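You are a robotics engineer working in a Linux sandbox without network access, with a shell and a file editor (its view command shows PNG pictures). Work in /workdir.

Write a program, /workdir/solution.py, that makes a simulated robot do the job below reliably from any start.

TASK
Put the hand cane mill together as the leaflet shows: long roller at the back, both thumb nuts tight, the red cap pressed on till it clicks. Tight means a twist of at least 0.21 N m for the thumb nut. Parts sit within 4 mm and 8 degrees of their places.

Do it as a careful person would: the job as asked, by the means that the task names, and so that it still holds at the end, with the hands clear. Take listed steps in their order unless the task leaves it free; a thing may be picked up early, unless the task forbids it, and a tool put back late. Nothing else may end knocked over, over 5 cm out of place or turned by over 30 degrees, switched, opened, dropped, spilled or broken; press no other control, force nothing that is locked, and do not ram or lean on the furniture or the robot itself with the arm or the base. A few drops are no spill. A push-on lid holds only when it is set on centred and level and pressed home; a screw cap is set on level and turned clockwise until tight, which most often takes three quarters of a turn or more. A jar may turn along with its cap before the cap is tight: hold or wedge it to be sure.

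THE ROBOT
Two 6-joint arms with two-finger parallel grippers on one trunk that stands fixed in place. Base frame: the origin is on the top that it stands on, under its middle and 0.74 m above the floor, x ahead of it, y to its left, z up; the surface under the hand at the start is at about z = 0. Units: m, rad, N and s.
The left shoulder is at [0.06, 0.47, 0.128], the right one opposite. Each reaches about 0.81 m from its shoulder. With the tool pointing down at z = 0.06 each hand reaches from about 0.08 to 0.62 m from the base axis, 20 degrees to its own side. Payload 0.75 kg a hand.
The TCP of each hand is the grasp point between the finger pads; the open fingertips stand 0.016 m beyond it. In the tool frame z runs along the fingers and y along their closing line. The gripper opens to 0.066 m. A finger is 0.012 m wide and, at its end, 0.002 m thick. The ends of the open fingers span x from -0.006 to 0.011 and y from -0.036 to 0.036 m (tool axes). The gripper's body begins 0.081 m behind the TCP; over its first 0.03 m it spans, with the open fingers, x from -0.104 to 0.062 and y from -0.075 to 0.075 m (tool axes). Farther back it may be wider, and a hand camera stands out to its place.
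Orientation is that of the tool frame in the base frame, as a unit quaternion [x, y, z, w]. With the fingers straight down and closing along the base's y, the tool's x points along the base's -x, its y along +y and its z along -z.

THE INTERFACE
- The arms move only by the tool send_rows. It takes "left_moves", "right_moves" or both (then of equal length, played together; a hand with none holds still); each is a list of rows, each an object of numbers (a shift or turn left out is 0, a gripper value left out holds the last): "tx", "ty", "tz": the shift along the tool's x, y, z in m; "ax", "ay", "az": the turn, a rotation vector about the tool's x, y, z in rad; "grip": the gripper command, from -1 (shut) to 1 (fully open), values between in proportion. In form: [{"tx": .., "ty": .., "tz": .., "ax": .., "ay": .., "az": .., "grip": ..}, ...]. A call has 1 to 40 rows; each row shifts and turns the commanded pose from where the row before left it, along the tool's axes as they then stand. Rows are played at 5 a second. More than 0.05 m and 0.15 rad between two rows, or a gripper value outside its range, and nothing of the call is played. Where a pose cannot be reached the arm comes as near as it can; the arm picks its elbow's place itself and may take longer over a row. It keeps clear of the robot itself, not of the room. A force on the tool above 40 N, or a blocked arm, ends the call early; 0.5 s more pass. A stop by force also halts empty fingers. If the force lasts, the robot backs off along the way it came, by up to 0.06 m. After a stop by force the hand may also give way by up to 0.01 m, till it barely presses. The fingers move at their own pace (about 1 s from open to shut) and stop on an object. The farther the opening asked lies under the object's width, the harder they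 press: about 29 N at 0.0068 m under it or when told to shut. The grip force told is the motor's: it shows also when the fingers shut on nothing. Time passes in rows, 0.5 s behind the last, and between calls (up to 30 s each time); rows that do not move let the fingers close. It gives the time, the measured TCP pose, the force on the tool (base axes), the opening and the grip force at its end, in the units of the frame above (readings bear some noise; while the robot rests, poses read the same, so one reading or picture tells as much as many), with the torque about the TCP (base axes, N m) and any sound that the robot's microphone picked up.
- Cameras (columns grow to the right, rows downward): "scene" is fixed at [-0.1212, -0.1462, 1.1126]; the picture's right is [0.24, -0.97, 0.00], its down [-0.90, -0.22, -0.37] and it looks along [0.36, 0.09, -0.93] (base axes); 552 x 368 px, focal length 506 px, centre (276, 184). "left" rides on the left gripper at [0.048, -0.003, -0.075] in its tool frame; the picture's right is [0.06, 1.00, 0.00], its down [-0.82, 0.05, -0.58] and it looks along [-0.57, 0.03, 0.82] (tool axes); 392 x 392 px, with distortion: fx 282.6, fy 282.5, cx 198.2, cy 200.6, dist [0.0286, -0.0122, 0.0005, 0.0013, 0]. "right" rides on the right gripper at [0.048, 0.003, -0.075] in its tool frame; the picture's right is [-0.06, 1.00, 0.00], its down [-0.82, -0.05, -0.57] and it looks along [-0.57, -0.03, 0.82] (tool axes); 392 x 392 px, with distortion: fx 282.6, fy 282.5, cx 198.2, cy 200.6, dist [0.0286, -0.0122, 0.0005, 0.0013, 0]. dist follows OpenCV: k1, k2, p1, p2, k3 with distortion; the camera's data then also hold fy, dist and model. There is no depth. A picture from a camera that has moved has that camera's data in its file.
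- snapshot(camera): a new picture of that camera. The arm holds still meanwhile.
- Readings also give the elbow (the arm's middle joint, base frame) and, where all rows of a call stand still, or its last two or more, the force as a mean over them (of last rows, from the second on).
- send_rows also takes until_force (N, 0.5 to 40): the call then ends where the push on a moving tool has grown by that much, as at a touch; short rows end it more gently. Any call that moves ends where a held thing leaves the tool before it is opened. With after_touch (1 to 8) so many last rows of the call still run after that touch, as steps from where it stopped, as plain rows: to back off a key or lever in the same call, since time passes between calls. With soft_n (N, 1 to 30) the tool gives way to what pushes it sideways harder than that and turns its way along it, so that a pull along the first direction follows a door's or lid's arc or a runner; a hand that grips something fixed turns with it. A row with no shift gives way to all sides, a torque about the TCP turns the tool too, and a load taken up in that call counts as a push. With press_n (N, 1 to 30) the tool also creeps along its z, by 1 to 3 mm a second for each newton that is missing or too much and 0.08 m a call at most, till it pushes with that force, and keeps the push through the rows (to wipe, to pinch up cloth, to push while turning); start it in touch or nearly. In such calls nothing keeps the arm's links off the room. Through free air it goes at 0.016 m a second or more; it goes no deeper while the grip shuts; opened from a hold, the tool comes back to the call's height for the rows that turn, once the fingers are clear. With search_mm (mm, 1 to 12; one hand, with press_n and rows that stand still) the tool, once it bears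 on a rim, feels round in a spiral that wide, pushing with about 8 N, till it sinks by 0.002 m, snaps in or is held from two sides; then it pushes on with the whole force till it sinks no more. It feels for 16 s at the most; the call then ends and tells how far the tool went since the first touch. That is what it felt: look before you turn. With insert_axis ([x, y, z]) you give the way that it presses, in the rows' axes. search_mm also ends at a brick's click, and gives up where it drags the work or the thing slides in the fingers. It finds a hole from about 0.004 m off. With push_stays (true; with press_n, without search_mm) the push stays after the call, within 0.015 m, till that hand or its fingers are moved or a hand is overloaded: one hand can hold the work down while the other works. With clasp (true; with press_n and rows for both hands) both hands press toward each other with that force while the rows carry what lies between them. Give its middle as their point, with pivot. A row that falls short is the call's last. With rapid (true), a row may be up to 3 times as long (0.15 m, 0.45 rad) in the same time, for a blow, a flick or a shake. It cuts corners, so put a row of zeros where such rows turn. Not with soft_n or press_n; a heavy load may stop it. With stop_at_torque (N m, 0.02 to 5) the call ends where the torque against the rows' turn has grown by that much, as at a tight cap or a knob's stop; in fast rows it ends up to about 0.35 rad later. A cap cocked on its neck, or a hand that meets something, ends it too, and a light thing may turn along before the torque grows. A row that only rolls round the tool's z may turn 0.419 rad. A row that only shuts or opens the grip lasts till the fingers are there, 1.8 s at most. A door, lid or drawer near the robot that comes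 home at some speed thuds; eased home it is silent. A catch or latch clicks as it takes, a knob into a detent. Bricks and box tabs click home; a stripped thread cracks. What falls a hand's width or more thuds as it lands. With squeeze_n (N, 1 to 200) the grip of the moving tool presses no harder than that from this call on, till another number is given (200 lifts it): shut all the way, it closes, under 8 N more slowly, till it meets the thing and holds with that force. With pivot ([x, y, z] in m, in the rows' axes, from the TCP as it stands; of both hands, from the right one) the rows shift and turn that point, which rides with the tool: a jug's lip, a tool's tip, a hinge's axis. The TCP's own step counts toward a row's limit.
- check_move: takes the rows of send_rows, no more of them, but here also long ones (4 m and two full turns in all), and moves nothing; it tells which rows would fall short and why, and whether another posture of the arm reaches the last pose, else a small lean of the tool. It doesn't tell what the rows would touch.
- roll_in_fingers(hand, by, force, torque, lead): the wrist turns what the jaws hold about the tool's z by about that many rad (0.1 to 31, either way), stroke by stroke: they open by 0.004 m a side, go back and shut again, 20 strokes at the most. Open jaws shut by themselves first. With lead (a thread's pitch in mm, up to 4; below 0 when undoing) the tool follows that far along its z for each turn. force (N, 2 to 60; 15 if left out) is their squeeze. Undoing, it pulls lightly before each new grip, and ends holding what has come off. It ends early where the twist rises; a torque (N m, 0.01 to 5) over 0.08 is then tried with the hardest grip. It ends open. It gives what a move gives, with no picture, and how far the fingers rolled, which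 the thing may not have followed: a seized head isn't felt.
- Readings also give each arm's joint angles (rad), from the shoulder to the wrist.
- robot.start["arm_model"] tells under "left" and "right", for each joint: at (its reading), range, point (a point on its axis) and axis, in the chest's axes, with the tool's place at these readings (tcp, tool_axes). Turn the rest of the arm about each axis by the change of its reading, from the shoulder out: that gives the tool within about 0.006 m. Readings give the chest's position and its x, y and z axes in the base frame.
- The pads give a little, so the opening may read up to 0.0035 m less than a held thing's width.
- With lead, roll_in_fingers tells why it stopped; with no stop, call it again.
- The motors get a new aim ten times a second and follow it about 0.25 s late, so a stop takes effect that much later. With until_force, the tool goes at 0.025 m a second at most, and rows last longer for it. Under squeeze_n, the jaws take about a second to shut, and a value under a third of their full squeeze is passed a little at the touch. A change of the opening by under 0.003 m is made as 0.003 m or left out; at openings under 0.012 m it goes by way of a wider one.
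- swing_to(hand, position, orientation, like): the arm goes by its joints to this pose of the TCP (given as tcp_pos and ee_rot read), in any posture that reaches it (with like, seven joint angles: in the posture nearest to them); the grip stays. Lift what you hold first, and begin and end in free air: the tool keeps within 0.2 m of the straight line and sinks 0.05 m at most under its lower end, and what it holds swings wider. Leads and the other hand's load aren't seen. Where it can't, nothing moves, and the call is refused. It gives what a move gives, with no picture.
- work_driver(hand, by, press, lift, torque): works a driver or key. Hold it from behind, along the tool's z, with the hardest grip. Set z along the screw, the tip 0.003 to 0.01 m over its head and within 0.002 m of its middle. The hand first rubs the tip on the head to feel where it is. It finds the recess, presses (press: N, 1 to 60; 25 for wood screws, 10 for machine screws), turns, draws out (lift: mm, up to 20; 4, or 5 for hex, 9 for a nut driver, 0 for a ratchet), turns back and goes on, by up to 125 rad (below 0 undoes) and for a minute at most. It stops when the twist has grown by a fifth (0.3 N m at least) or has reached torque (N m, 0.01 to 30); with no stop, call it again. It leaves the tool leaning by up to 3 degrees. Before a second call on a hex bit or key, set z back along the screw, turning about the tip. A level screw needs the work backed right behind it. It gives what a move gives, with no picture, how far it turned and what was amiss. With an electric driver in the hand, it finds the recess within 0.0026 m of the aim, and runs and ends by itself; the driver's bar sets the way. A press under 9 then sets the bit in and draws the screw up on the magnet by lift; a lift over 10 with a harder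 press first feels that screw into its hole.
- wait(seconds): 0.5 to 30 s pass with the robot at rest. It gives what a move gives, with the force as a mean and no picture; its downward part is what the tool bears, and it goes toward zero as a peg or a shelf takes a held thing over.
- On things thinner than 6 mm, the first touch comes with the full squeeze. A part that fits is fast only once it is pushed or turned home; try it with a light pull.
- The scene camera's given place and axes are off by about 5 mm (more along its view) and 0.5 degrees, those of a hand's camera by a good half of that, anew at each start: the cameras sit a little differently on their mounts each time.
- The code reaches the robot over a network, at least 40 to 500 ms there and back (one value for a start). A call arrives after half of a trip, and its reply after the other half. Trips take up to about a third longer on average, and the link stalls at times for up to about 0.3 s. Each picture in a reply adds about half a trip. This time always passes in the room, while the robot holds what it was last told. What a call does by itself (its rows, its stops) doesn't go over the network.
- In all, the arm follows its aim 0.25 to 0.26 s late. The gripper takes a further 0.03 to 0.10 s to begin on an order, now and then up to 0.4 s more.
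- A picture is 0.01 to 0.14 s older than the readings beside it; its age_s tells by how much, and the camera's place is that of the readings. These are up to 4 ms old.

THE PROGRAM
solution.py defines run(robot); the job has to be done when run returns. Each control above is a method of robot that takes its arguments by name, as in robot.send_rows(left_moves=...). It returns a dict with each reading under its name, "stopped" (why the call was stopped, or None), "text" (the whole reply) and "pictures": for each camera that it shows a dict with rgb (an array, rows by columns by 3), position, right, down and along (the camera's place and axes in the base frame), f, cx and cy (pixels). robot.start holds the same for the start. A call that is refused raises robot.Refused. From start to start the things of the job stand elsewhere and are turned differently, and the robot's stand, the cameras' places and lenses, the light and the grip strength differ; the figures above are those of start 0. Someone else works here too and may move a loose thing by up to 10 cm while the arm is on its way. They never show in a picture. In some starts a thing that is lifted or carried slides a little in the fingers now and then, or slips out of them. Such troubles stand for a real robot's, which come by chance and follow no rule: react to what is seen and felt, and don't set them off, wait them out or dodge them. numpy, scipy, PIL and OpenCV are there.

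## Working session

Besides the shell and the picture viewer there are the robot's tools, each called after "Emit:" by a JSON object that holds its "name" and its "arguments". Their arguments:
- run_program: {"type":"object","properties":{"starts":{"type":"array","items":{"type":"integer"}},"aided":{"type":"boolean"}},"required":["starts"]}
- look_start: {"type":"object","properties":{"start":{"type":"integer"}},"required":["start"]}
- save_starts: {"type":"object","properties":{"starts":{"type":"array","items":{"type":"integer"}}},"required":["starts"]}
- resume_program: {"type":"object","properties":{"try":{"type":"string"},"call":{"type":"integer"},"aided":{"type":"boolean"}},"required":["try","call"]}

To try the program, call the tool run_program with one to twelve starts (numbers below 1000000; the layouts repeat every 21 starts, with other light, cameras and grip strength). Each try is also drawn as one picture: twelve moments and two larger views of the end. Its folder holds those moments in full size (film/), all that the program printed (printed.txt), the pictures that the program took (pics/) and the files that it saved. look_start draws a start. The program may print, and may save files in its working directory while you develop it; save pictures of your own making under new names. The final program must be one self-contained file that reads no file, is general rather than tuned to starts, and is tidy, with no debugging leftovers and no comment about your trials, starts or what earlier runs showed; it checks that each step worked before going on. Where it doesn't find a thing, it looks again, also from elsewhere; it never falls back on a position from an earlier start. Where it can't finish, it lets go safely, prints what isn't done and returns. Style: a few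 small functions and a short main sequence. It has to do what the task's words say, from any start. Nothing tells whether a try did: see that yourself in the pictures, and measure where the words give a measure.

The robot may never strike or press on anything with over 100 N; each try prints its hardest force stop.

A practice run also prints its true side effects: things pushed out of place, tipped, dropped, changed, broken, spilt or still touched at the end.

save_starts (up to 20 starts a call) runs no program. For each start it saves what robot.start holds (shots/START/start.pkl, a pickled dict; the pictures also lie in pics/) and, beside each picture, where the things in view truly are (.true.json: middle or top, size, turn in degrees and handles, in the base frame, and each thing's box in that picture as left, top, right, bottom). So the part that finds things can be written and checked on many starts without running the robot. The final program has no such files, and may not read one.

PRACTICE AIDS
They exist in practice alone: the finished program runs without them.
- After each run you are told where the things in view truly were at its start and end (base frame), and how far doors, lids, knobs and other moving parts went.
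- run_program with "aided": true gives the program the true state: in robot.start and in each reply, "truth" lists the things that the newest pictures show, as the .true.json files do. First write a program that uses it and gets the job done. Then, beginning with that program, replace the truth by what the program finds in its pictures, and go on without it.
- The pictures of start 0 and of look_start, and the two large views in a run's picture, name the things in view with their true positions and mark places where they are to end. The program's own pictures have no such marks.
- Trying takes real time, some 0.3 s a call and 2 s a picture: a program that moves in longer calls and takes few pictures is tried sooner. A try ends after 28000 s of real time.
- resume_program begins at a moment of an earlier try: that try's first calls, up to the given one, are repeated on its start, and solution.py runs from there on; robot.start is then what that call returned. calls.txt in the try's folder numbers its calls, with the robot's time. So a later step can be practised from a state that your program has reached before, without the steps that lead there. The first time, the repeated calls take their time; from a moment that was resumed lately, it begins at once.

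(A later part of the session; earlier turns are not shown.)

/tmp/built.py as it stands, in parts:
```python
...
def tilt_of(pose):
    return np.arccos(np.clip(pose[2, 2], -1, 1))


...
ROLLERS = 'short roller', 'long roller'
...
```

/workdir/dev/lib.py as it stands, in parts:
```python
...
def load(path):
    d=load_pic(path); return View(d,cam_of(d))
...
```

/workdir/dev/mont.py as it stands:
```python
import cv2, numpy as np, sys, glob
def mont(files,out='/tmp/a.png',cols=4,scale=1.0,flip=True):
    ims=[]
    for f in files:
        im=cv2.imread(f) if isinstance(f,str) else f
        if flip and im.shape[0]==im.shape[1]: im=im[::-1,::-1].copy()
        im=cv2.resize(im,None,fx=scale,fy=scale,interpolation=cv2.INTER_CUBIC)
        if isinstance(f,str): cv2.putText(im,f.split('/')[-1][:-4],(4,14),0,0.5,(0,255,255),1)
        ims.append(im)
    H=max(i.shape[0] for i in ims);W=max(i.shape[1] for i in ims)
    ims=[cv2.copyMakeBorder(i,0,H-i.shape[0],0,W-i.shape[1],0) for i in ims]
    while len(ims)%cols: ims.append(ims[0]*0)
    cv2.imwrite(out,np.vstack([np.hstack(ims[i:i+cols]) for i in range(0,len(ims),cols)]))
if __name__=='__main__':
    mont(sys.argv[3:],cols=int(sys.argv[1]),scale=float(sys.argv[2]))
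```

View /tmp/a.png

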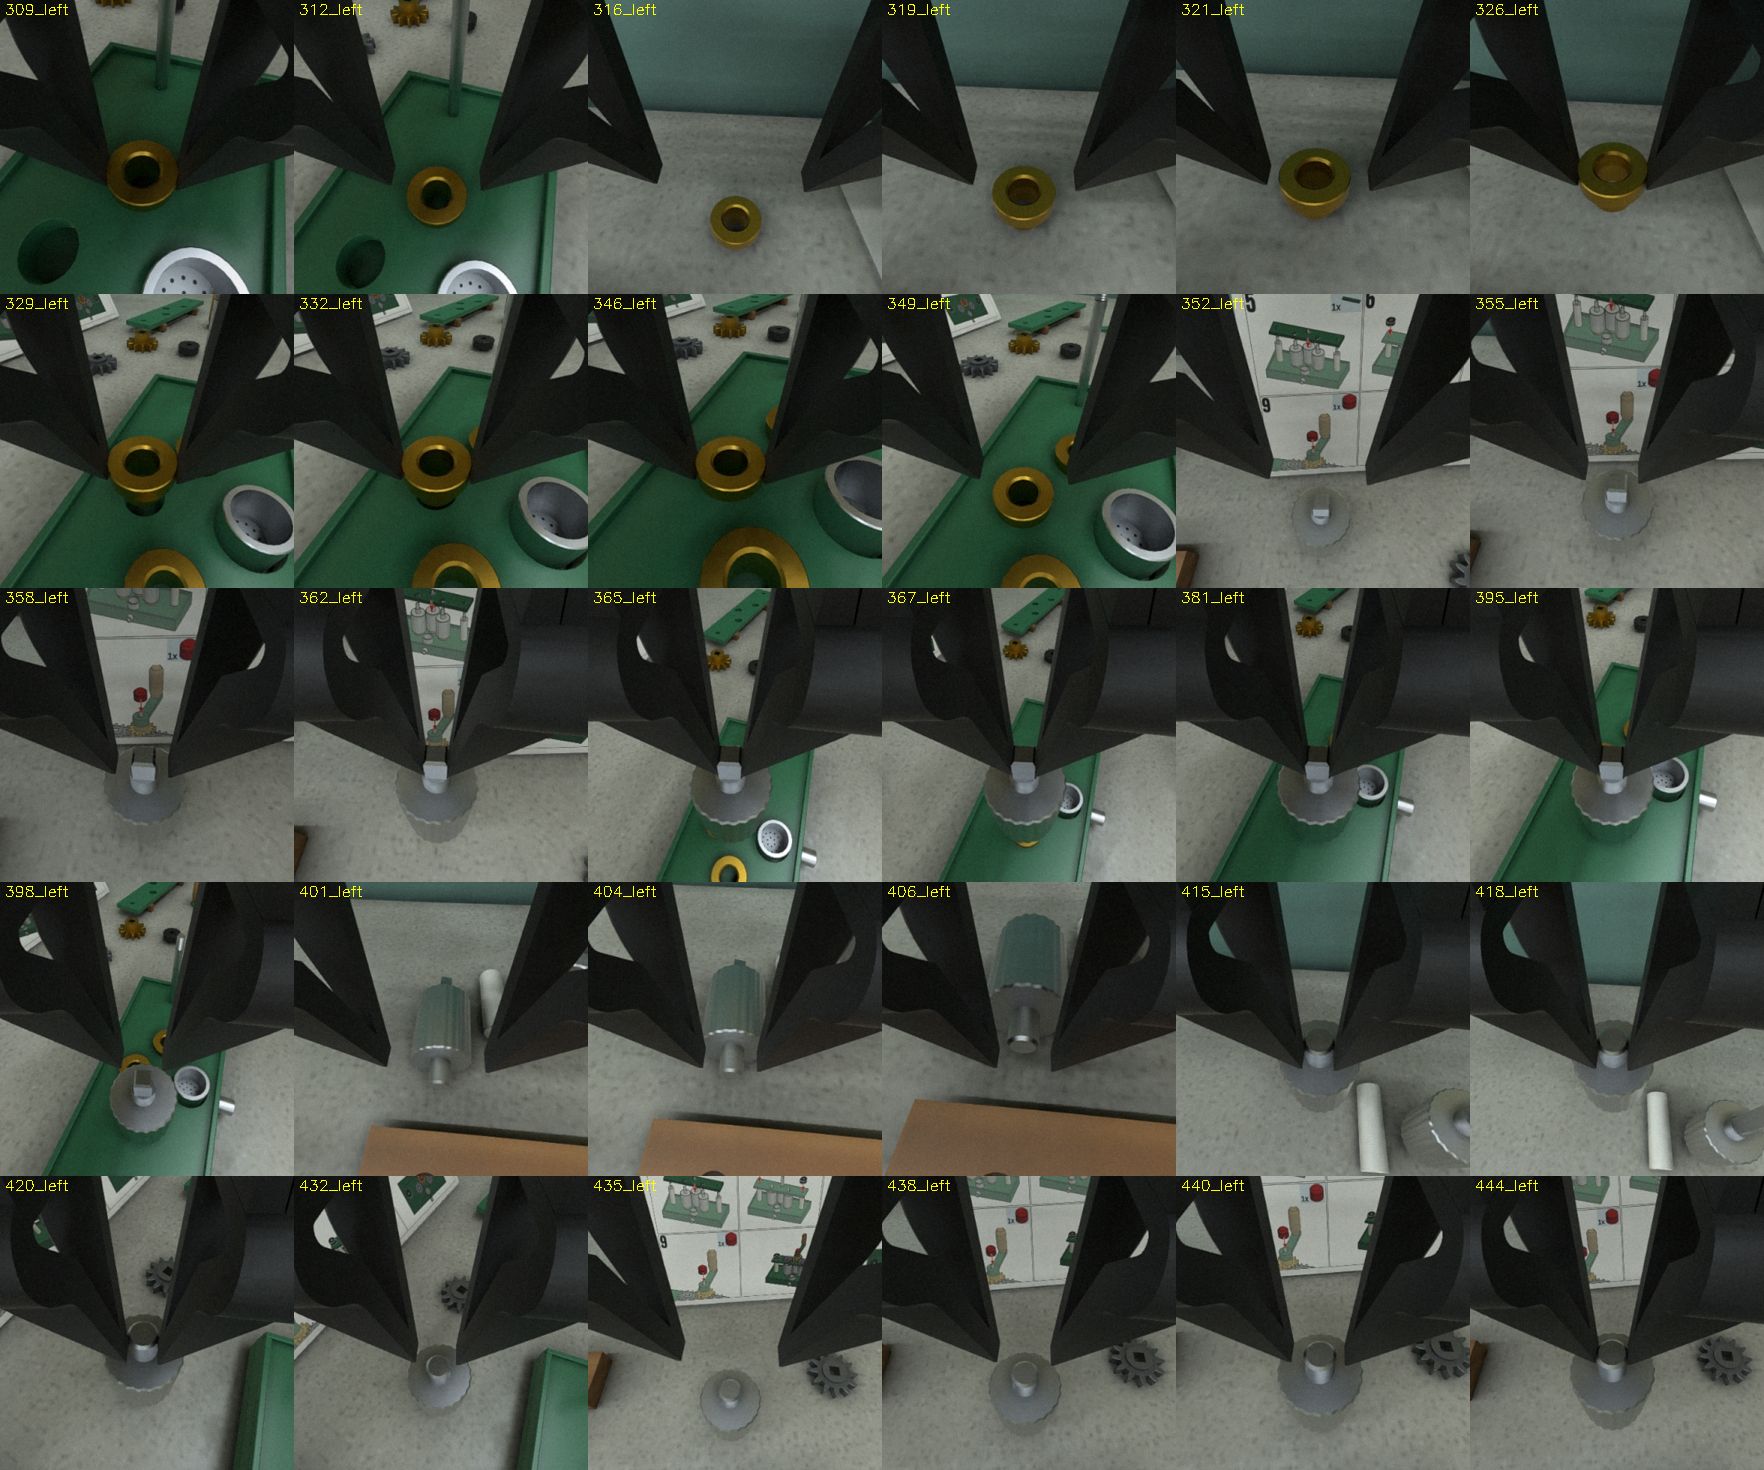

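```bash
cd /workdir; cat src/g_finding.py src/h_explore.py
```

```text
# ---------------------------------------------------------------- finding things in pictures

TABLE = (-40, -740), (700, 740)
FAR_SIDE = (520, -400), (690, 400)
Candidate = namedtuple('Candidate', 'score thing')


def resting_poses(name, tilt, floor):
    """The ways in which a thing may rest on a floor, tilted by so many degrees, with its core over the origin."""
    angles = range(0, 180 if name == 'spacer' else 360, 15) if tilt % 180 else KINDS[name].turns
    return [resting(SHAPES[name], spin(angle * DEG) @ frame(turn=(0, tilt * DEG, 0)), (0, 0, floor)) for angle in angles]


def levelled(shape, pose, rest):
    """A pose with the place and the turn of the first one, and the height and the lean of the second."""
    was, now = apply(rest, shape.core), apply(pose, shape.core)
    return spin(yaw_of(pose @ inv(rest)), (*now[:2], was[2])) @ frame(-was) @ rest


def racked(pose, screens):
    """The pose, raised to the floor of the rack's holes if it stands in the rack."""
    inside = any(shape is SHAPES['rack'] and shape.distance((inv(place) @ pose)[None, :3, 3])[0] < 1 for shape, place in screens)
    return above(pose, RACK_FLOOR * (inside and tilt_of(pose) < 1))


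def distances(screens, points, limit):
    """How far each point is from the nearest of the screens, up to a limit."""
    least = np.full(len(points), float(limit))
    for shape, pose in screens:
        local = apply(inv(pose), points)
        near = length(local - shape.middle) < shape.radius + limit
        least[near] = np.minimum(least[near], shape.distance(local[near]))
    return least


def likely_spots(views, tint, floor, height, spacing, screens, area):
    """Places on a floor that known things don't take up and that show the given tint, if there is one, at a height."""
    spots = np.mgrid[area[0][0]:area[1][0]:spacing, area[0][1]:area[1][1]:spacing, height:height + 1].reshape(3, -1).T
    if floor in DECKS:
        spots = spots[distances(screens, spots - [0, 0, height - floor], 3) < 3]
    if tint != ANY:
        votes = np.zeros(len(spots))
        for view in views:
            seen = view.frames(spots)
            x, y = view.pixels(spots[seen]).round().astype(int).T
            votes[seen] += np.where(view.tints[tint][y, x], 1, -0.5 * view.free[y, x])
        spots = spots[votes > 0]
    margin = 3 if floor in DECKS else 12
    return spots[distances(screens, spots, margin) >= margin] * [1, 1, 0]


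def best_views(views, points, screens):
    """Those views that show most of the points from near by."""
    merits = [view.sees(points, screens).mean() / norm(view.camera[:3, 3] - points[0]) for view in views]
    return [views[i] for i in np.argsort(merits)[::-1][:5] if merits[i] > 0.4 * max(merits)]


def best_spot(views, shape, rest, spots, blur):
    """The score and the pose of the spot at which a shape that rests in a given way meets the most edges."""
    middle, scores, count = spots.mean(0), np.zeros(len(spots)), 10
    for view in views:
        points, _, normals, cues = view.outline(shape, frame(middle) @ rest, 5 * blur)
        scores += view.support(view.pixels(points + (spots - middle)[:, None]), normals, cues, blur).sum(1)
        count += len(points)
    return scores.max() / np.sqrt(count), frame(spots[scores.argmax()]) @ rest


def rough_poses(views, name, tilt, floor, spacing, screens, area):
    """The most promising poses of a thing in an area, three at one place at the most."""
    shape, rests, scored, kept = SHAPES[name], resting_poses(name, tilt, floor), [], []
    core = apply(rests[0], shape.core)
    spots = likely_spots(views, KINDS[name].tint, floor, core[2], spacing, screens, area)
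    patches = np.unique(spots // (22 * spacing), axis=0, return_inverse=True)[1].ravel()
    for here in (spots[patches == patch] for patch in set(patches)):
        near = best_views(views, here[::len(here) // 8 + 1] + core, ())
        scored += [best_spot(near, LOOKS[name], rest, here, min(2.8, 0.4 * spacing)) for rest in rests if near]
    for _, pose in sorted(scored, key=lambda entry: -entry[0]):
        rivals = [other for other in kept if norm(apply(other, shape.core) - apply(pose, shape.core)) < 25]
        if len(kept) < 16 and len(rivals) < 3 and all(abs(gap(pose, other)) @ [1, 1, 1, 20, 20, 20] > 9 for other in rivals):
            kept.append(pose)
    return kept


def evidence(views, shape, pose, screens):
    """How far beyond chance the shape's outline meets edges in the views."""
    support = [view.support(*view.edges(shape, pose, screens, 6)[2:], 1.2) for view in views]
    return sum(map(np.sum, support)) / np.sqrt(10 + sum(map(len, support)))


def candidates(views, name, tilt, floor, screens, area=TABLE):
    """The places at which a thing that rests on a floor at a given tilt fits the views best."""
    shape, lying = SHAPES[name], tilt % 180
    spacing = max(5 if lying else 3, round(shape.radius / 21))
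    for rest in rough_poses(views, name, tilt, floor, spacing, screens, area):
        rest, spot = racked(rest, screens), apply(rest, shape.core) * [1, 1, 0]
        near = best_views(views, apply(rest, shape.core) + circle(20, 0, sides=6), screens)
        if lying:
            spots = spot + np.mgrid[-8:9:2, -8:9:2, :1].reshape(3, -1).T
            rest = max((best_spot(near, shape, spin((end + turn) * DEG) @ frame(-spot) @ rest, spots, 1.2)
                        for end in (0, 180) for turn in (-8, -4, 0, 4, 8)), key=lambda entry: entry[0])[1]
        pose = fit(near, shape, rest, (2 * spacing, 2 * spacing, spacing / 3, .008, .008, .15), frame(apply(rest, shape.core)),
                   spans=(3, 2) if lying else (min(8, spacing + 2), 4, 3, 2), screens=screens).pose
        yield Candidate(evidence(near, shape, pose, screens), Thing(name, levelled(shape, pose, rest)))


def assign(wanted, found):
    """The best candidate for each of the wanted names, no two at one place."""
    places = [[] for _ in wanted]
    for candidate in sorted(found, key=lambda candidate: -candidate.score):
        place = next((place for place in places if place and norm((place[0].thing.middle - candidate.thing.middle)[:2]) < 30), None)
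        places.append([candidate]) if place is None else place.append(candidate)
    table = [[next((candidate for candidate in place if candidate.thing.name == name), Candidate(0, None)) for place in places]
             for name in wanted]
    scores = np.array([[candidate.score for candidate in row] for row in table])
    log('FOUND', *[(wanted[r], round(float(scores[r, c]), 1)) for r, c in zip(*linear_sum_assignment(scores, maximize=True))])
    return [table[row][column] for row, column in zip(*linear_sum_assignment(scores, maximize=True))]


def locate(bench, views, names, area=TABLE):
    """Adds the missing things of the given names to the bench, where they explain the views best."""
    wanted = [name for name in names for _ in range(bench.missing(name))]
    if not wanted:
        return
    screens = [(thing.shape, thing.pose) for thing in bench.things if thing.name in KINDS] + FIXTURES
    found = [candidate for name in set(wanted) for candidate in candidates(views, name, 0, KINDS[name].height, screens, area)]
    weak = {name for name, candidate in zip(wanted, assign(wanted, found)) if candidate.score < 4.7}
    for family in MAY_LIE:
        for name in family & set(wanted) if family & weak else ():
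            found += candidates([view.without(screens) for view in views], name, 90, 0, screens)
    bench.things += [candidate.thing for candidate in assign(wanted, found) if candidate.score > 2.7]


# ---------------------------------------------------------------- calibration

FOOT_POINTS = np.array([(x, y, FLOOR) for x in (-130, 0, 130) for y in (-58, 58)] + [(*stud, 120) for stud in STUDS])
READING_ERRORS = np.array([.04] * 6 + [2] * 3 + [.004] * 2)


def calibrate_camera(arm):
    """Finds where the camera sits on the hand, from the fingertips in its picture."""
    view = arm.look()
    view.screens = []
    tips = Shape(*fingers(arm.width, FINGER[:2]))
    found = fit([view], tips, arm.pose, [3, 3, 4, .004, .004, .004], view.camera, spans=(30, 15, 6, 3, 2, 2))
    arm.mount = inv(found.pose) @ view.camera


def sightings(bench, views, things, span):
    """Where points of the things show: numbers of view and thing, the point on the thing, and its direction in the view."""
    for (v, view), (t, thing) in itertools.product(enumerate(views), enumerate(things)):
        whole = thing is bench.foot
        points = FOOT_POINTS if whole else thing.shape.core[None]
        points = points[view.frames(apply(thing.pose, points))]
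        if len(points):
            screens = [(other.shape, other.pose) for other in things if other is not thing]
            found = fit([view], thing.shape, thing.pose, (15, 15, 15, .05, .05, .08) if whole else (15, 15, .1, .001, .001, .1),
                        start=slide(view, thing.shape, thing.pose, span, screens), screens=screens,
                        spans=(12, 8, 5, 3, 2, 2) if whole else (3, 2, 2))
            if found.quality > 0.5 and found.count > (150 if whole else 20):
                yield from ((v, t, point, unit(apply(inv(view.camera) @ found.pose, point))) for point in points)


def calibrate(bench, views, span):
    """Corrects both arms' readings and the places of the things so that all views agree."""
    things = [thing for thing in bench.things if thing.name in ('foot', *HOLDS)]
    seen = list(sightings(bench, views, things, span))
    if len(seen) < 12:
        raise Trouble('the foot does not show well enough')
    which_view, which_thing, points, rays = map(np.array, zip(*seen))

    def unpack(values):
        errors = dict(zip(bench.arms, values[:22].reshape(2, -1) * READING_ERRORS))
        poses = [spin(turn / 20, thing.middle + [20 * x, 20 * y, 0]) @ frame(-thing.middle) @ thing.pose
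                 for thing, (x, y, turn) in zip(things, values[22:].reshape(-1, 3))]
        return errors, np.array([view.arm.camera(view.angles, errors[view.arm]) for view in views]), np.array(poses)

    def misfit(values):
        _, cameras, poses = unpack(values)
        relative = inv(cameras)[which_view] @ poses[which_thing]
        expected = unit(np.einsum('nij,nj->ni', relative[:, :3, :3], points) + relative[:, :3, 3])
        return np.r_[(expected - rays)[:, :2].ravel() / 0.0015, values]

    errors, cameras, poses = unpack(least_squares(misfit, np.zeros(22 + 3 * len(things)), loss='soft_l1', ftol=1e-3).x)
    for arm in bench.arms:
        arm.correct(errors[arm])
    for view, camera in zip(views, cameras):
        view.camera = camera
    for thing, pose in zip(things, poses):
        thing.pose = pose
    log('CAL', len(seen), [(arm.zero / DEG, arm.shift) for arm in bench.arms])


# ---------------------------------------------------------------- looking over the table

SURVEY = np.array([(220, 640, 0), (380, 620, 0), (300, 540, 0), (460, 460, 0), (400, 380, 0), (440, 280, 0), (300, 300, 0),
                   (360, 160, 0), (300, 0, 0), (140, 220, 0), (100, 140, 0)])
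OFFSETS = (0, 0, 0), (70, 40, 0), (-60, -50, 0)
SQUARE_END = Shape(Solid(np.r_[square(9.9, 93), square(9.9, 104)]))
LONG_END = Shape(Solid(np.r_[square(9.9, 106), square(9.9, 128)]), rod((3.4, 128.5), (3.4, 137.7), (1.8, 140)))


@contextmanager
def keeping_high(bench):
    """Keeps the hands above anything that may stand on the table."""
    for arm in bench.arms:
        bench.lift(arm, 165)
    slab = Thing('unexplored', frame())
    bench.things.append(slab)
    try:
        yield
    finally:
        bench.things.remove(slab)


def overview(bench):
    for arm in bench.arms:
        bench.park(arm)
    picture = bench.robot.snapshot(camera='scene')['pictures']['scene']
    return View(picture, camera_pose(picture), [body for arm in bench.arms for body in arm.bodies(arm.joints)])


def look_at(bench, arm, targets):
    return tour(bench, arm, [goal for target in targets for goal in itertools.islice(viewpoints(bench, arm, target, (330, 380)), 1)])


def survey(bench, arm, offset):
    return look_at(bench, arm, (SURVEY + offset) * [1, np.sign(arm.shoulder[1]), 1])


def look_round(bench, arm, target, distances, count):
    return tour(bench, arm, varied(arm, viewpoints(bench, arm, target, distances), count))


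def tell_rollers(bench):
    """Looks closely at the rollers to tell which is the long one, and which way round those that lie are."""
    rollers, lengths = [thing for thing in bench.loose() if thing.name in ROLLERS], []
    for roller in rollers:
        ends = [roller.pose, end_for_end(roller.shape, roller.pose)][:1 + roller.lying]
        screens, scores = bench.standing(roller), np.zeros((len(ends), 2))
        for view in look_round(bench, bench.nearest(roller.middle), roller.middle + 20 * roller.pose[:3, 2], (190, 240, 290), 3):
            for row, end in zip(scores, ends):
                pose = refit(view, SHAPES['short roller'], end, 8, (3, 3, 1, .01, .01, .03), screens).pose
                row += [max(evidence([view], shape, turned, screens) for turned in turns(pose, 22.5, 90))
                        for shape in (SQUARE_END, LONG_END)]
        best = (scores[:, 0] + scores[:, 1].clip(0)).argmax()
        log('ROLLER', roller.name, roller.middle, scores.ravel())
        roller.pose = ends[best]
        lengths.append(scores[best, 1])
    for k, roller in enumerate(rollers):
        roller.name = ROLLERS[int(k == np.argmax(lengths))]


def find_foot(bench, whole):
    """Finds the foot roughly: in the fixed camera's picture, or else in single pictures of the hands' cameras."""
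    locate(bench, [whole], ['foot'])
    for offset in OFFSETS:
        if bench.missing('foot'):
            views = [view for arm in bench.arms for view in survey(bench, arm, offset)]
            found = [candidate for view in views for candidate in candidates([view], 'foot', 0, 0, FIXTURES) if candidate.score > 5]
            if found:
                bench.things.append(max(found, key=lambda candidate: candidate.score).thing)
                calibrate(bench, views, 55)


def look_ahead(bench, arm):
    """A picture of the table's far side."""
    target = np.r_[np.mean(FAR_SIDE, 0), 110]
    return tour(bench, arm, [viewpoint(arm, target, 490, bearing(arm, target), 1.1)])


def explore(bench):
    """Calibrates the arms and their cameras, and finds everything on the table."""
    for arm in bench.arms:
        calibrate_camera(arm)
        arm.rezero()
    with keeping_high(bench):
        whole = overview(bench)
        find_foot(bench, whole)
        views = [view for arm in bench.arms for view in look_ahead(bench, arm)
                 + look_round(bench, arm, bench.foot.middle, (260, 310, 360, 420), 6) + survey(bench, arm, OFFSETS[0])]
        calibrate(bench, views, 40)
        locate(bench, [whole, *views], ['leaflet'], FAR_SIDE)
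        bench.things += [Thing('wall', thing.pose @ frame((225, 0, 0))) for thing in bench.things if thing.name == 'leaflet']
        log('LEAFLET', [(thing.pose[:2, 3], yaw_of(thing.pose) / DEG) for thing in bench.things if thing.name == 'leaflet'])
        locate(bench, views, [name for name, kind in KINDS.items() if kind.tint != ANY])
        calibrate(bench, views, 14)
        locate(bench, views, KINDS)
        for offset in OFFSETS[1:]:
            if any(map(bench.missing, KINDS)):
                views += [view for arm in bench.arms for view in survey(bench, arm, offset)]
                locate(bench, views, KINDS)
    tell_rollers(bench)
    bench.things += [Thing('plate rest', above(plate.pose, -plate.bottom)) for plate in bench.loose('plate')]
    bench.things += [Thing(name, frame((300, 0, 0)), lost=True) for name in HOLDS for _ in range(bench.missing(name))]


# ---------------------------------------------------------------- finding what has fallen or been moved

def attitudes(shape, pose):
    """Poses round the given one, and round that turned end for end, with the shape's core at the origin."""
    step = min(np.pi / 8, 9 / shape.radius)
    wobbles = [frame(turn=ring * step * np.array([np.cos(way), np.sin(way), 0])) for ring in range(5)
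               for way in np.linspace(0, 2 * np.pi, round(2 * np.pi * np.sin(ring * step) / step) or 1, endpoint=False)]
    return [frame(-apply(end, shape.core)) @ end @ frame(shape.core) @ wobble @ frame(-shape.core)
            for end in (pose, end_for_end(shape, pose)) for wobble in wobbles]


def settle(views, shape, guess, screens):
    """The pose near a guess that fits close views best, however the shape lies."""
    spots, fits = apply(guess, shape.core) + np.mgrid[-12:13:3, -12:13:3, -15:10:4].reshape(3, -1).T, []
    for _, pose in sorted((best_spot(views, shape, attitude, spots, 2.5) for attitude in attitudes(shape, guess)),
                          key=lambda entry: -entry[0])[:14]:
        pose = fit(views, shape, pose, (4, 4, 4, .2, .2, .2), frame(apply(pose, shape.core)), spans=(7, 5, 3, 3, 2), screens=screens).pose
        each = [fit([view], shape, pose, (1, 1, 1, .01, .01, .01), spans=(3, 2), screens=screens) for view in views]
        count = sum(found.count for found in each)
        fits.append(Fit(pose, sum(found.quality * found.count for found in each) / (count + 20), count))
    return max(fits, key=lambda found: found.quality)


def examine(bench, thing, screens):
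    """Looks at a thing from close by and from several sides to settle its pose. False if it isn't there."""
    views = look_round(bench, bench.nearest(thing.middle), thing.middle, (190, 240, 290), 4)
    if len(views) < 2:
        return False
    found = settle(views, thing.shape, thing.pose, screens)
    log('EXAMINE', thing.name, thing.middle, round(found.quality, 2), found.count, apply(found.pose, thing.shape.core), round(tilt_of(found.pose) / DEG))
    thing.pose = end_for_end(thing.shape, found.pose) if thing.name in ROLLERS and tilt_of(found.pose) > 2.3 else found.pose
    if KINDS[thing.name].turns is ROUND:
        thing.pose = thing.pose @ spin(np.arctan2(-thing.pose[2, 1], -thing.pose[2, 0]))
    return found.quality > 0.51


def searches(bench, spot):
    """More and more pictures, with the area that they cover: first round a spot, then of the whole table."""
    with keeping_high(bench):
        views = look_at(bench, bench.nearest(spot), [spot, *spot + circle(75, 0, sides=4)])
    yield views, (spot - 150, spot + 150)
    for offset in OFFSETS:
        with keeping_high(bench):
            views += [view for arm in bench.arms for view in survey(bench, arm, offset)]
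        yield views, TABLE


def likelihood(candidate):
    """A candidate's score; that of a gear on its teeth counts less, as any straight edge looks like one."""
    return candidate.score * (0.4 if candidate.thing.lying and candidate.thing.name.endswith('gear') else 1)


def look_again(bench, thing):
    """Finds a thing that isn't where it was, on the table or on the mill."""
    whole, tried = thing is bench.foot, []
    screens = [(other.shape, other.pose) for other in bench.things
               if other.name in KINDS and not (other.lost or whole and other.fitted)] + FIXTURES
    rests = list(itertools.product(FALLEN.get(thing.name, [0]), {0, KINDS[thing.name].height, *DECKS * (not whole)}))
    for views, area in searches(bench, thing.middle * [1, 1, 0]):
        found = [candidate for rest in rests for candidate in candidates(views, thing.name, *rest, screens, area)]
        enough = len(tried) + 3
        for score, guess in sorted(found, key=likelihood, reverse=True):
            if score > 2.7 and len(tried) < enough and all(norm(guess.middle - other) > 20 for other in tried):
                log('CANDIDATE', round(score, 1), guess.middle, round(tilt_of(guess.pose) / DEG))
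                tried.append(guess.middle)
                if whole:
                    bench.move_mill(guess.pose)
                thing.pose = guess.pose
                if whole or examine(bench, thing, screens):
                    thing.lost = thing.known = False
                    return
    raise Lost('the %s does not show anywhere' % thing.name)
```

```bash
cd /workdir; cat src/a_geometry.py; sed -n 1,110p src/b_shapes.py; cat dev/stub.sh; cat dev/lib.py | head -120
```

```text
"""Puts the hand cane mill together. Lengths are in mm, angles in rad, poses are 4 x 4 matrices."""
import copy
import itertools
from collections import namedtuple
from contextlib import contextmanager, suppress
from functools import cached_property, lru_cache, partial

import cv2
import numpy as np
from scipy.optimize import least_squares, linear_sum_assignment
from scipy.spatial import ConvexHull
from scipy.spatial.transform import Rotation

DEG = np.pi / 180
inv, norm = np.linalg.inv, np.linalg.norm


class Trouble(Exception):
    """A step did not go as planned."""


class Lost(Exception):
    """The job can't be finished."""


# ---------------------------------------------------------------- poses

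def frame(shift=(0, 0, 0), turn=(0, 0, 0)):
    pose = np.eye(4)
    pose[:3, :3] = cv2.Rodrigues(np.array(turn, float))[0]
    pose[:3, 3] = shift
    return pose


def spin(angle, at=(0, 0, 0)):
    return frame(at, (0, 0, angle))


def turns(pose, step, end=360):
    return [pose @ spin(angle * DEG) for angle in np.arange(0, end, step)]


def above(pose, height):
    return frame((0, 0, height)) @ pose


def apply(pose, points):
    return np.asarray(points) @ pose[:3, :3].T + pose[:3, 3]


def nudge(step):
    return frame(step[:3], step[3:])


def gap(a, b):
    """The shift and turn, in a's axes, that lead from pose a to pose b."""
    step = inv(a) @ b
    return np.r_[step[:3, 3], Rotation.from_matrix(step[:3, :3]).as_rotvec()]


def wrap(angle, period=2 * np.pi):
    return (angle + period / 2) % period - period / 2


def yaw_of(pose):
    return np.arctan2(pose[1, 0] - pose[0, 1], pose[0, 0] + pose[1, 1])


def tilt_of(pose):
    return np.arccos(np.clip(pose[2, 2], -1, 1))


def length(vectors):
    return np.sqrt(np.einsum('...i,...i', vectors, vectors))


def unit(vectors):
    return vectors / (length(vectors)[..., None] + 1e-12)


def tool_axes(heading, lean):
    """Fingers down, leaning toward the heading, closing across it; the camera is on the rear side."""
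    return spin(heading) @ frame(turn=(0, np.pi - lean, 0))


# ---------------------------------------------------------------- shapes

ANY, DARK, LIGHT, GREEN, BRASS, RED, UNSEEN = range(7)
COLOUR_STEPS = np.array([[0, 0, 0], [-.58, -.58, -.58], [.58, .58, .58], [-1, 1.2, -.2], [.8, .4, -1.2],
                         [1.2, -.8, -.4]], np.float32)


def bounds(points):
    middle = (points.min(0) + points.max(0)) / 2
    return middle, norm(points - middle, axis=1).max()


class Solid:
    """A convex body. Its cue tells how its colour differs from what lies behind it."""

    def __init__(self, points, cue=ANY):
        self.points, self.cue = np.array(points, float), cue
        hull = ConvexHull(self.points)
        self.planes = np.unique(hull.equations.round(5), axis=0)
        faces, edges = hull.equations[:, :3], []
        for i, k in itertools.product(range(len(faces)), range(3)):
            j = hull.neighbors[i, k]
            if j > i and faces[i] @ faces[j] < 0.9999:
                a, b = self.points[np.delete(hull.simplices[i], k)]
                forward = np.cross(faces[i], faces[j]) @ (b - a) > 0
                edges.append([a, b, faces[i], faces[j]] if forward else [b, a, faces[i], faces[j]])
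        self.edges = np.array(edges)
        self.middle, self.radius = bounds(self.points)

    def moved(self, pose):
        twin = copy.copy(self)
        twin.points, twin.middle, twin.planes = apply(pose, self.points), apply(pose, self.middle), self.planes @ inv(pose)
        twin.edges = self.edges @ pose[:3, :3].T + np.outer([1, 1, 0, 0], pose[:3, 3])
        return twin

    def contour(self, eye):
        """The edges that bound the body as seen from the eye, all running the same way round."""
        front = ((eye - self.edges[:, :1]) * self.edges[:, 2:]).sum(2) > 0
        return np.concatenate([self.edges[front[:, 0] & ~front[:, 1], :2],
                               self.edges[front[:, 1] & ~front[:, 0], 1::-1]])

    def hides(self, eye, points, pad):
        rate = self.planes[:, :3] @ (points - eye).T + 1e-9
        cross = (pad - self.planes @ np.r_[eye, 1])[:, None] / rate
        return np.where(rate < 0, cross, 0).max(0).clip(0) < np.where(rate > 0, cross, 1).min(0).clip(None, 1)

    def distance(self, points):
        return (self.planes[:, :3] @ points.T + self.planes[:, 3:]).max(0)


class Shape:
    """Solids, with marks on and under them (closed lines such as the mouths of holes) and skins that only give contours."""

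    def __init__(self, *solids, marks=(), under=(), skins=()):
        self.solids, self.marks, self.under, self.skins = solids, marks, under, skins
        self.drawn = [solid for solid in (*solids, *skins) if solid.cue != UNSEEN]
        self.points = np.vstack([solid.points for solid in solids])
        self.middle, self.radius = bounds(self.points)
        self.height, self.core = self.points[:, 2].max(), max(solids, key=lambda solid: solid.radius).middle

    @cached_property
    def cloud(self):
        """Points along all edges, a few millimetres apart."""
        points = np.vstack([np.linspace(a, b, int(norm(b - a) / 4) + 2)
                            for solid in self.solids for a, b in solid.edges[:, :2]])
        return points[np.unique(np.round(points / 3), axis=0, return_index=True)[1]]

    def hides(self, eye, points, pad):
        hidden, rays = np.zeros(len(points), bool), unit(points - eye)
        for solid in self.solids:
            ahead = solid.middle - eye
            near = ~hidden & (ahead @ ahead - (rays @ ahead) ** 2 < (solid.radius + 1) ** 2)
            if near.any():
                hidden[near] = solid.hides(eye, points[near], pad)
        return hidden

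    def distance(self, points):
        return np.min([solid.distance(points) for solid in self.solids], 0)

    def outline(self, eye, step):
        """Points on the edges that show from the eye, with their directions and cues."""
        lines = [(solid.contour(eye), solid.cue) for solid in self.drawn]
        solid_count = sum(len(ends) for ends, _ in lines)
        lines += [(np.stack([loop, np.roll(loop, -1, 0)], 1), cue) for loop, cue in (*self.marks, *self.under * int(eye[2] < 0))]
        ends = np.concatenate([ends for ends, _ in lines])
        cues = np.concatenate([np.full(len(ends), cue) for ends, cue in lines])
        run = ends[:, 1] - ends[:, 0]
        reached = np.cumsum(norm(run, axis=1))
        marks = np.arange(step / 2, reached[-1], step)
        i = np.searchsorted(reached, marks)
        along = unit(run[i])
        points = ends[i, 1] - along * (reached[i] - marks)[:, None]
        beside = points + 0.2 * unit(np.cross(points - eye, along))
        inner = (i < solid_count) & self.hides(eye, 3 * beside - 2 * eye, 0)
        shown = ~self.hides(eye, np.where((i < solid_count)[:, None], beside, points), -0.1)
        return points[shown], along[shown], np.where(inner, ANY, cues[i])[shown]


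def merged(parts):
    """One shape made of several, given as (shape, pose)."""
    return Shape(*[solid.moved(pose) for shape, pose in parts for solid in shape.solids],
                 marks=[(apply(pose, loop), cue) for shape, pose in parts for loop, cue in shape.marks],
                 skins=[skin.moved(pose) for shape, pose in parts for skin in shape.skins])


def resting(shape, attitude, spot):
    """The pose, turned like the attitude, in which a shape has its core over a spot and its lowest point as high."""
    under = np.r_[apply(attitude, shape.core)[:2], apply(attitude, shape.points)[:, 2].min()]
printf "import sys; sys.path.insert(0,'/workdir/dev')\nfrom lib import run\n" > /workdir/solution.py
import glob,os,sys
for f in sorted(glob.glob('/workdir/src/[a-z]_*.py')):
    exec(compile(open(f).read(),f,'exec'),globals())
import json,pickle,time
from mont import mont
np.set_printoptions(precision=2,suppress=True,linewidth=200)
def cam_of(p):
    U,_,V=np.linalg.svd(np.array([p['right'],p['down'],p['along']]).T); T=frame(np.array(p['position'])*1000); T[:3,:3]=U@V; return T
def load_pic(path):
    d=json.load(open(path[:-4]+'.json')); d['rgb']=cv2.imread(path)[:,:,::-1].copy(); return d
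def load(path):
    d=load_pic(path); return View(d,cam_of(d))
COLS=((0,255,255),(255,0,255),(255,255,0),(0,0,255),(0,255,0),(255,128,0))
def overlay(view,items,scale=2,screens=(),text='',normals=False):
    im=cv2.resize(view.image[:,:,::-1].copy(),None,fx=scale,fy=scale,interpolation=cv2.INTER_CUBIC)
    for k,(shape,pose) in enumerate(items):
        _,_,px,n,c=view.edges(shape,pose,[s for s in screens if s[0] is not shape],4)
        for (u,v),m in zip(px,n):
            p=(int((u+.5)*scale),int((v+.5)*scale)); cv2.circle(im,p,1 if scale>=2 else 0,COLS[k%6],-1)
            if normals: cv2.line(im,p,(int(p[0]+6*m[0]),int(p[1]+6*m[1])),COLS[k%6])
    if im.shape[0]==im.shape[1]: im=im[::-1,::-1].copy()
    if text: cv2.putText(im,text,(4,14),0,0.5,(0,255,255),1)
    return im
def sheet(ims,cols=4,scale=1.0,out='/tmp/a.png'): mont(ims,out,cols,scale,flip=False)
NAMES={'mill foot':'foot','strainer cup':'cup','bearing plate':'plate','thumb nut':'nut','crank cap':'cap'}
def truth_pose(t):
    n=NAMES.get(t['name'],t['name'])
    if n not in SHAPES: return n,None
    c=np.array(t['centre'])*1000; sh=SHAPES[n]; R=spin((t['yaw']-90*(n=='crank'))*DEG)
    mid={'foot':np.array([0,-8,60.5])}.get(n,sh.middle)
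    if t['tilt']>45: R=R@frame(turn=(0,np.pi/2,0))
    T=frame(c-R[:3,:3]@mid)@R
    if t['tilt']<5 and abs(T[2,3])<1.5: T[2,3]=0
    return n,T
def truth_things(bench,truth):
    for t in (truth['things'] if isinstance(truth,dict) else truth):
        n,T=truth_pose(t)
        if T is not None and not any(o.name==n and norm(o.pose[:3,3]-T[:3,3])<15 for o in bench.things):
            bench.things.append(Thing(n,T))
DBG={'n':0,'on':False,'calls':0}
def name_of(shape): return next((k for k,v in SHAPES.items() if v is shape),'?')
def dbg(view,items,text,screens=()):
    if not DBG['on']: return
    os.makedirs('dbg',exist_ok=True); DBG['n']+=1
    cv2.imwrite(f"dbg/{DBG['n']:04d}.jpg",overlay(view,items,2,screens,f"{DBG['n']} c{DBG['calls']} {text}"))
_fit=fit
def fit(views,shape,guess,sigma,*a,**k):
    r=_fit(views,shape,guess,sigma,*a,**k)
    if DBG['on'] and views:
        dbg(views[-1],[(shape,r.pose)],f'{name_of(shape)} q{r.quality:.2f} n{r.count}',k.get('screens',()))
    return r
def log(*a):
    with open('log.txt','a') as f: print(f"c{DBG['calls']} #{DBG['n']}",*a,file=f)
TIMES={}; T0=time.time()
def times(): print('wall',round(time.time()-T0),'cpu',round(time.process_time()),{k:(n,round(t)) for k,(n,t) in TIMES.items()})
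class Spy:
    def __init__(s,robot): s.r=robot; s.start=robot.start; s.Refused=robot.Refused; DBG['on']=True
    def __getattr__(s,name):
        def call(**k):
            t0=time.time(); r=getattr(s.r,name)(**k); DBG['calls']+=1; e=TIMES.setdefault(name,[0,0]); e[0]+=1; e[1]+=time.time()-t0
            DBG['time']=r.get('time_s',DBG.get('time'))
            if r.get('truth'):
                DBG['truth']=r['truth']
                for t in tlist(r['truth']): DBG.setdefault('seen',{})[t['name'],*np.round(t['centre'],2)]=t
            with open('calls.pkl','ab') as f: pickle.dump((name,k,{a:b for a,b in r.items() if a!='pictures'}),f)
            extra=[l for l in r['text'].split('\n') if not l.startswith(('stops so far','truth','left_','right_','time_s','chest','left joints','right joints'))]
            if extra and name!='snapshot': log('   ROBOT',name,' / '.join(extra)[:600])
            return r
        return call

UNITS=np.array([1,1,1,DEG,DEG,DEG])
def tlist(T): return [] if not T else T['things'] if isinstance(T,dict) else T
def tr(name):
    T=tlist(DBG.get('truth')); f=[x for x in T if x['name']=='mill foot']
    if not f: return None
    F=truth_pose(f[0])[1]; P=[(apply(inv(F),np.array(x['centre'])*1000),x) for x in T if NAMES.get(x['name'],x['name'])==name]
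    return [(p.round(1).tolist(),round(x['yaw']-f[0]['yaw'])%360,x['tilt']) for p,x in P if abs(p[0])<140 and abs(p[1])<70]
def checkpoint(b):
    os.makedirs('state',exist_ok=True)
    keep=('zero','shift','way','shoulder','mount','aim','drift','angles','width','clicks')
    pickle.dump(([{k:getattr(a,k) for k in keep} for a in b.arms],[dict(vars(t)) for t in b.things]),open(f"state/{DBG['calls']}.pkl",'wb'))
    return f"t{DBG.get('time',0):.0f} cpu{time.process_time():.0f}"
def restore(robot,path):
    A,T=pickle.load(open(path,'rb'))
    robot.start.setdefault('pictures',{})
    for s in('left','right'): robot.start['pictures'][s]=dict(position=[0,0,0],right=[1,0,0],down=[0,1,0],along=[0,0,1])
    b=Bench(robot)
    for a,v in zip(b.arms,A): vars(a).update(v)
    for v in T: t=Thing(v['name'],v['pose']); vars(t).update(v); b.things.append(t)
    return b
def pack(view): return dict(rgb=view.image,f=view.focal[0],fy=view.focal[1],cx=view.centre[0]+.5,cy=view.centre[1]+.5,dist=view.dist),view.camera
def quiet(f):
    def g(*a,**k):
        on=DBG['on']; DBG['on']=False
        try: return f(*a,**k)
        finally: DBG['on']=on
    return g
def record(kind,bench,arm,view,**k):
    with open('views.pkl','ab') as f: pickle.dump(dict(kind=kind,view=pack(view),side=arm.side,pose=arm.pose,width=arm.width,grasp=arm.grasp,first=arm.first_grasp,held=bench.things.index(arm.held) if arm.held else None,things=[dict(vars(t)) for t in bench.things],call=DBG['calls'],truth=DBG.get('truth'),**k),f)
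_check_load=quiet(check_load)
def check_load(bench,arm,view):
    record('load',bench,arm,view)
    try: return _check_load(bench,arm,view)
    finally: dbg(view,[(arm.held.shape,arm.load)],'load '+arm.held.name,bench.standing())
_check_mill=check_mill
def check_mill(bench,arm,view,span):
    record('mill',bench,arm,view,span=span); return _check_mill(bench,arm,view,span)
_look=Arm.look
def look(self): DBG['view']=_look(self); return DBG['view']
Arm.look=look
_sight=quiet(sight)
def sight(bench,arm,thing,span,sigma):
    before=thing.pose,thing.known
    try: return _sight(bench,arm,thing,span,sigma)
    finally:
        record('sight',bench,arm,DBG['view'],thing=bench.things.index(thing),before=before,span=span,sigma=sigma)
        dbg(DBG['view'],[(thing.shape,thing.pose)],'sight '+thing.name,bench.standing(thing))
def audit(b):
    o=''
    for t in DBG.get('seen',{}).values():
```

```bash
cd /workdir; grep -h "ROLLER" runs/04[12]_start*/log.txt | awk 'NF>9' | grep -E "\] \[[^]]* [^]]* [^]]* [^]]*\]" | cut -c1-140 | head -80; grep -l "corners" runs/*/printed.txt; sed -n 120,200p dev/lib.py
```

```text
c98 #0 ROLLER short roller [285.74 320.45  22.  ] [ 0.86  0.48  0.47 -0.41]
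c104 #0 ROLLER short roller [430.84 -44.41  22.  ] [ 2.1   1.37 -0.88 -0.62]
c90 #0 ROLLER long roller [438.5  249.21  22.  ] [ 1.88  3.57  0.61 -0.88]
c104 #0 ROLLER short roller [230.56 206.17  22.  ] [ 0.92  0.29  0.42 -0.81]
c145 #0 ROLLER short roller [419.21  26.    45.7 ] [ 1.87 -0.8 ]
c152 #0 ROLLER short roller [453.61 329.18  22.  ] [ 0.69 -0.04  0.03 -0.87]
c104 #0 ROLLER short roller [371.1  63.6  22. ] [2.47 1.24 0.81 0.32]
c95 #0 ROLLER short roller [501.55 458.67  22.  ] [ 0.84 -0.33  0.46 -0.95]
c96 #0 ROLLER short roller [280.06  92.96  22.  ] [ 1.02  0.46  0.37 -0.69]
c103 #0 ROLLER short roller [326.88 357.04  45.7 ] [ 1.93 -0.1 ]
c89 #0 ROLLER long roller [492.36 434.43  22.  ] [1.11 3.78 1.13 0.52]
c102 #0 ROLLER short roller [613.16 445.4   22.  ] [ 1.75 -0.07  0.89  0.61]
c132 #0 ROLLER long roller [502.26 116.6   22.  ] [ 1.5   4.97  0.26 -1.12]
c139 #0 ROLLER short roller [473.23 303.09  22.  ] [1.04 0.4  0.05 0.44]
c105 #0 ROLLER short roller [319.95 297.38  45.7 ] [ 1.69 -0.7 ]
c102 #0 ROLLER short roller [525.32 281.02  45.7 ] [ 2.   -0.13]
c98 #0 ROLLER short roller [285.89 320.12  22.  ] [ 1.22  0.44  0.84 -0.68]
runs/041_start41/printed.txt
runs/042_start62/printed.txt
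runs/043_start70/printed.txt
runs/043_start74/printed.txt
    for t in DBG.get('seen',{}).values():
        n,P=truth_pose(t)
        if P is None: continue
        c=[x for x in b.things if x.name==n and x.lying==(tilt_of(P)>1) and norm(x.middle-apply(P,x.shape.core))<(50 if x.lying else 15)]
        if not c: o+=f' MISSING {n}{P[:3,3].round()}'
        elif n in('plate','crank','foot') and abs(wrap(yaw_of(c[0].pose@inv(P))))>.1: o+=f' YAW {n} {wrap(yaw_of(c[0].pose@inv(P)))/DEG:.0f}'
    log('AUDIT',len(b.things),o)
_explore=quiet(explore)
def explore(b): _explore(b); audit(b)
look_again=quiet(look_again)
_settle=settle
def settle(views,shape,guess,screens):
    r=_settle(views,shape,guess,screens)
    with open('examine.pkl','ab') as f: pickle.dump(dict(views=[(pack(v),[(sh.points,v.camera@p) for sh,p in v.screens]) for v in views],name=name_of(shape),guess=guess,screens=[(name_of(a),p) for a,p in screens if name_of(a)!='?'],truth=DBG.get('truth'),call=DBG['calls']),f)
    DBG['on']=True
    for v in views: dbg(v,[(shape,r.pose)],f'examine q{r.quality:.2f}',screens)
    DBG['on']=False
    return r
_run=run
def run(robot):
    try: _run(Spy(robot))
    except Exception:
        import traceback; log('CRASH',traceback.format_exc()); raise
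    finally:
        import resource; log('END',DBG.get('time'),time.process_time(),resource.getrusage(0).ru_maxrss//1024,'MB')
def true_of(arm):
    L=[x for x in tlist(DBG.get('truth')) if arm.held and NAMES.get(x['name'],x['name'])==arm.held.name]; f=[x for x in tlist(DBG.get('truth')) if x['name']=='mill foot']
    if not L or not f: return ''
    x=min(L,key=lambda x:norm(np.array(x['centre'])*1000-arm.pose[:3,3])); p=apply(inv(truth_pose(f[0])[1]),np.array(x['centre'])*1000)
    return f"T({p[0]:.0f} {p[1]:.0f} {p[2]:.0f}) t{x['tilt']}"
```

```bash
cd /workdir; grep -h "LOAD .* roller" runs/04[012]_start*/log.txt | awk '{print $NF}' | sort -n | uniq -c | tr '\n' ';'; echo; grep -B12 -A3 "by its corners" runs/04[12]_start*/log.txt | cut -c1-220; sed -n 110,170p src/b_shapes.py
```

```text
      9 9.3;     39 9.4;    221 9.5;    126 9.6;      3 12.9;      3 13.3;
runs/041_start41/log.txt-c356 #77 MILL 0.82 423 [ 0.06 -0.06 -0.5  -0.    0.06 -0.03]
runs/041_start41/log.txt-c356 #78 RESULT short roller 0.68 [-0.05  0.93  0.73  0.03  0.02 -0.08] [([40.3, -0.0, 73.0], 105, 0), ([-38.3, 0.4, 73.0], 165, 0)]
runs/041_start41/log.txt-c356 #78 ===== long roller t699 cpu125
runs/041_start41/log.txt-c356 #78 PLAN long roller left 9.3 lean 36 [318.99 118.89  45.7 ]
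runs/041_start41/log.txt-c359 #78 SIGHT long roller 0.37 61 [0.76 0.6  0.11]
runs/041_start41/log.txt-c359 #78 SQUARE [2.4 3.4 3.2 2.4 1.7 1.2 0.9 0.7 1.  1.5 1.5 0.8 0.4 0.3 0.4 0.7 1.2 1.7]
runs/041_start41/log.txt-c362 #79 SIGHT long roller 0.45 136 [-0.47  1.09 -0.22]
runs/041_start41/log.txt-c364 #80 SIGHT long roller 0.59 310 [-0.97 -0.82 -0.49]
runs/041_start41/log.txt-c366 #81 miss [ 1.41  0.17  0.49 -0.03  0.17  0.05]
runs/041_start41/log.txt-c368 #81 FAR False [-1.81  0.16 -7.1 ]
runs/041_start41/log.txt-c369 #81   alt 0.58 0.58 [ 0.  0.  0.  0. -0.  0.]
runs/041_start41/log.txt-c369 #81 LOAD long roller 0.58 [ 0.43  0.1   0.49  0.05 -1.58  0.15] 12.9
runs/041_start41/log.txt:c369 #82 TROUBLE the fingers hold the roller by its corners
runs/041_start41/log.txt-c371 #82 FAR False [-0.34  3.02 -6.56]
runs/041_start41/log.txt-c372 #82   alt 0.57 0.62 [ 0.29  0.01  0.11 -0.01 -0.43  0.02]
runs/041_start41/log.txt-c372 #82 LOAD long roller 0.57 [ 0.08 -0.03  0.04  0.01 -0.14  0.03] 12.9
--
runs/042_start62/log.txt-c358 #75 MILL 0.76 411 [-0.3  -0.31 -0.4  -0.24 -0.13 -0.04]
runs/042_start62/log.txt-c358 #76 RESULT short roller 0.63 [ 1.02  0.58  1.53  0.47 -0.92  0.4 ] None
runs/042_start62/log.txt-c358 #76 ===== long roller t746 cpu124
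runs/042_start62/log.txt-c358 #76 PLAN long roller left 9.5 lean 36 [319.01 118.33  45.7 ]
runs/042_start62/log.txt-c361 #76 SIGHT long roller 0.41 95 [ 1.97  2.74 -0.04]
runs/042_start62/log.txt-c361 #76 SQUARE [1.9 2.5 4.  3.4 2.8 2.5 1.8 2.2 1.8 2.6 2.9 2.7 2.  1.  1.4 1.1 1.6 1.8]
runs/042_start62/log.txt-c361 #77 PLAN long roller left 9.4 lean 36 [321.18 121.09  45.66]
runs/042_start62/log.txt-c364 #77 SIGHT long roller 0.43 111 [-1.43 -0.47  0.16]
runs/042_start62/log.txt-c367 #78 SIGHT long roller 0.49 182 [-0.82 -0.18  0.22]
runs/042_start62/log.txt-c369 #79 SIGHT long roller 0.57 310 [-0.38  0.49  0.49]
runs/042_start62/log.txt-c371 #80 miss [-0.39 -1.33 -0.14  0.06 -0.07 -0.16]
runs/042_start62/log.txt-c374 #80 LOAD long roller 0.6 [ 0.15 -0.02 -0.74 -0.05 -1.08  0.44] 13.3
runs/042_start62/log.txt:c374 #81 TROUBLE the fingers hold the roller by its corners
runs/042_start62/log.txt-c377 #81   alt 0.54 0.55 [ 0.07 -0.04 -0.1  -0.01 -0.12  0.06]
runs/042_start62/log.txt-c377 #81 LOAD long roller 0.54 [-0.02  0.    0.02 -0.    0.04 -0.04] 13.3
runs/042_start62/log.txt-c380 #82 LOAD long roller 0.62 [-0.17  0.   -0.02 -0.03  0.07 -0.11] 13.3
    under = np.r_[apply(attitude, shape.core)[:2], apply(attitude, shape.points)[:, 2].min()]
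    return frame(spot - under) @ attitude


def end_for_end(shape, pose):
    return pose @ frame(shape.core, (0, np.pi, 0)) @ frame(-shape.core)


def circle(radius, z, x=0, y=0, sides=40):
    angles = np.arange(sides) * 2 * np.pi / sides
    return np.c_[x + radius * np.cos(angles), y + radius * np.sin(angles), np.full(sides, z)]


def square(side, z):
    return np.array([[1, 1, 0], [-1, 1, 0], [-1, -1, 0], [1, -1, 0]]) * side / 2 + [0, 0, z]


def rod(*rings, at=(0, 0), cue=ANY):
    """A round body through rings given as (radius, height)."""
    return Solid(np.vstack([circle(radius, z, *at) for radius, z in rings]), cue)


def box(xs, ys, zs, cue=ANY):
    return Solid(list(itertools.product(xs, ys, zs)), cue)


FINGER = [(-1.7, 8.2, -0.06, 1.65, 16.1), (-14.8, 15.4, 3.6, 17.6, -20), (-26, 21, 6.6, 32, -50), (-16, 16, 9, 38, -81)]


def fingers(width, sections=FINGER):
    """Both fingers, from their cross-sections: the spans in x and y at each z."""
    return [Solid([(x, side * (width / 2 + y), z) for *spans, z in sections
                   for x, y in itertools.product(spans[:2], spans[2:])], DARK) for side in (-1, 1)]


HAND_BODY = (box((-30, 30), (-75, 75), (-108, -81)), box((30, 62), (-13, 13), (-100, -72)),
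             box((-114, -30), (-23, 23), (-142, -98)), box((-42, 25), (-35, 35), (-235, -108)))
UPPER_ARM = Shape(box((-25, 30), (-35, 35), (130, 330)), box((-25, 90), (-45, 45), (265, 335)))
FOREARM = Shape(box((-28, 28), (-40, 40), (0, 320)))


@lru_cache
def hand(width):
    return Shape(*fingers(width), *HAND_BODY)


def clearance(movers, obstacles):
    """The least distance between two sets of (shape, pose), up to 30; the table counts too."""
    least, middles = 30, np.array([apply(place, other.middle) for other, place in obstacles])
    for shape, pose in movers:
        corners, back = apply(pose, shape.points), inv(pose)
        least = min(least, corners[:, 2].min() + 8)
        for (other, place), apart in zip(obstacles, shape.distance(apply(back, middles))):
            if apart < other.radius + least and other.distance(apply(inv(place) @ pose, [shape.middle]))[0] < shape.radius + least:
                least = min(least, shape.distance(apply(back @ place, other.cloud)).min(),
                            other.distance(apply(inv(place), corners)).min())
    return least
```

```bash
cd /workdir/dev; export OMP_NUM_THREADS=1 OPENBLAS_NUM_THREADS=1; cat > t40.py <<'E'
from lib import *
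def recs(path):
    with open(path,'rb') as f:
        while True:
            try: yield pickle.load(f)
            except EOFError: return
out=[]
for p in sorted(glob.glob('../runs/0[34][0-9]_start*/views.pkl')):
    if int(p.split('/')[2][:3])<36: continue
    try:
        for r in recs(p):
            if r['kind']=='sight':
                t=r['things'][r['thing']]
                if t['name'] in ROLLERS and 1<tilt_of(t['pose'])<2.3: out.append((p.split('/')[2],r))
    except Exception as e: print(p,e)
pickle.dump(out,open('lying.pkl','wb')); print(len(out))
import collections; print(collections.Counter(n for n,_ in out))
E
python3 t40.py; nproc
```

```text
56
Counter({'040_start34': 11, '042_start52': 9, '042_start55': 9, '041_start43': 6, '041_start40': 3, '041_start42': 3, '041_start45': 3, '041_start47': 3, '041_start49': 3, '041_start50': 3, '042_start61': 3})
1
```

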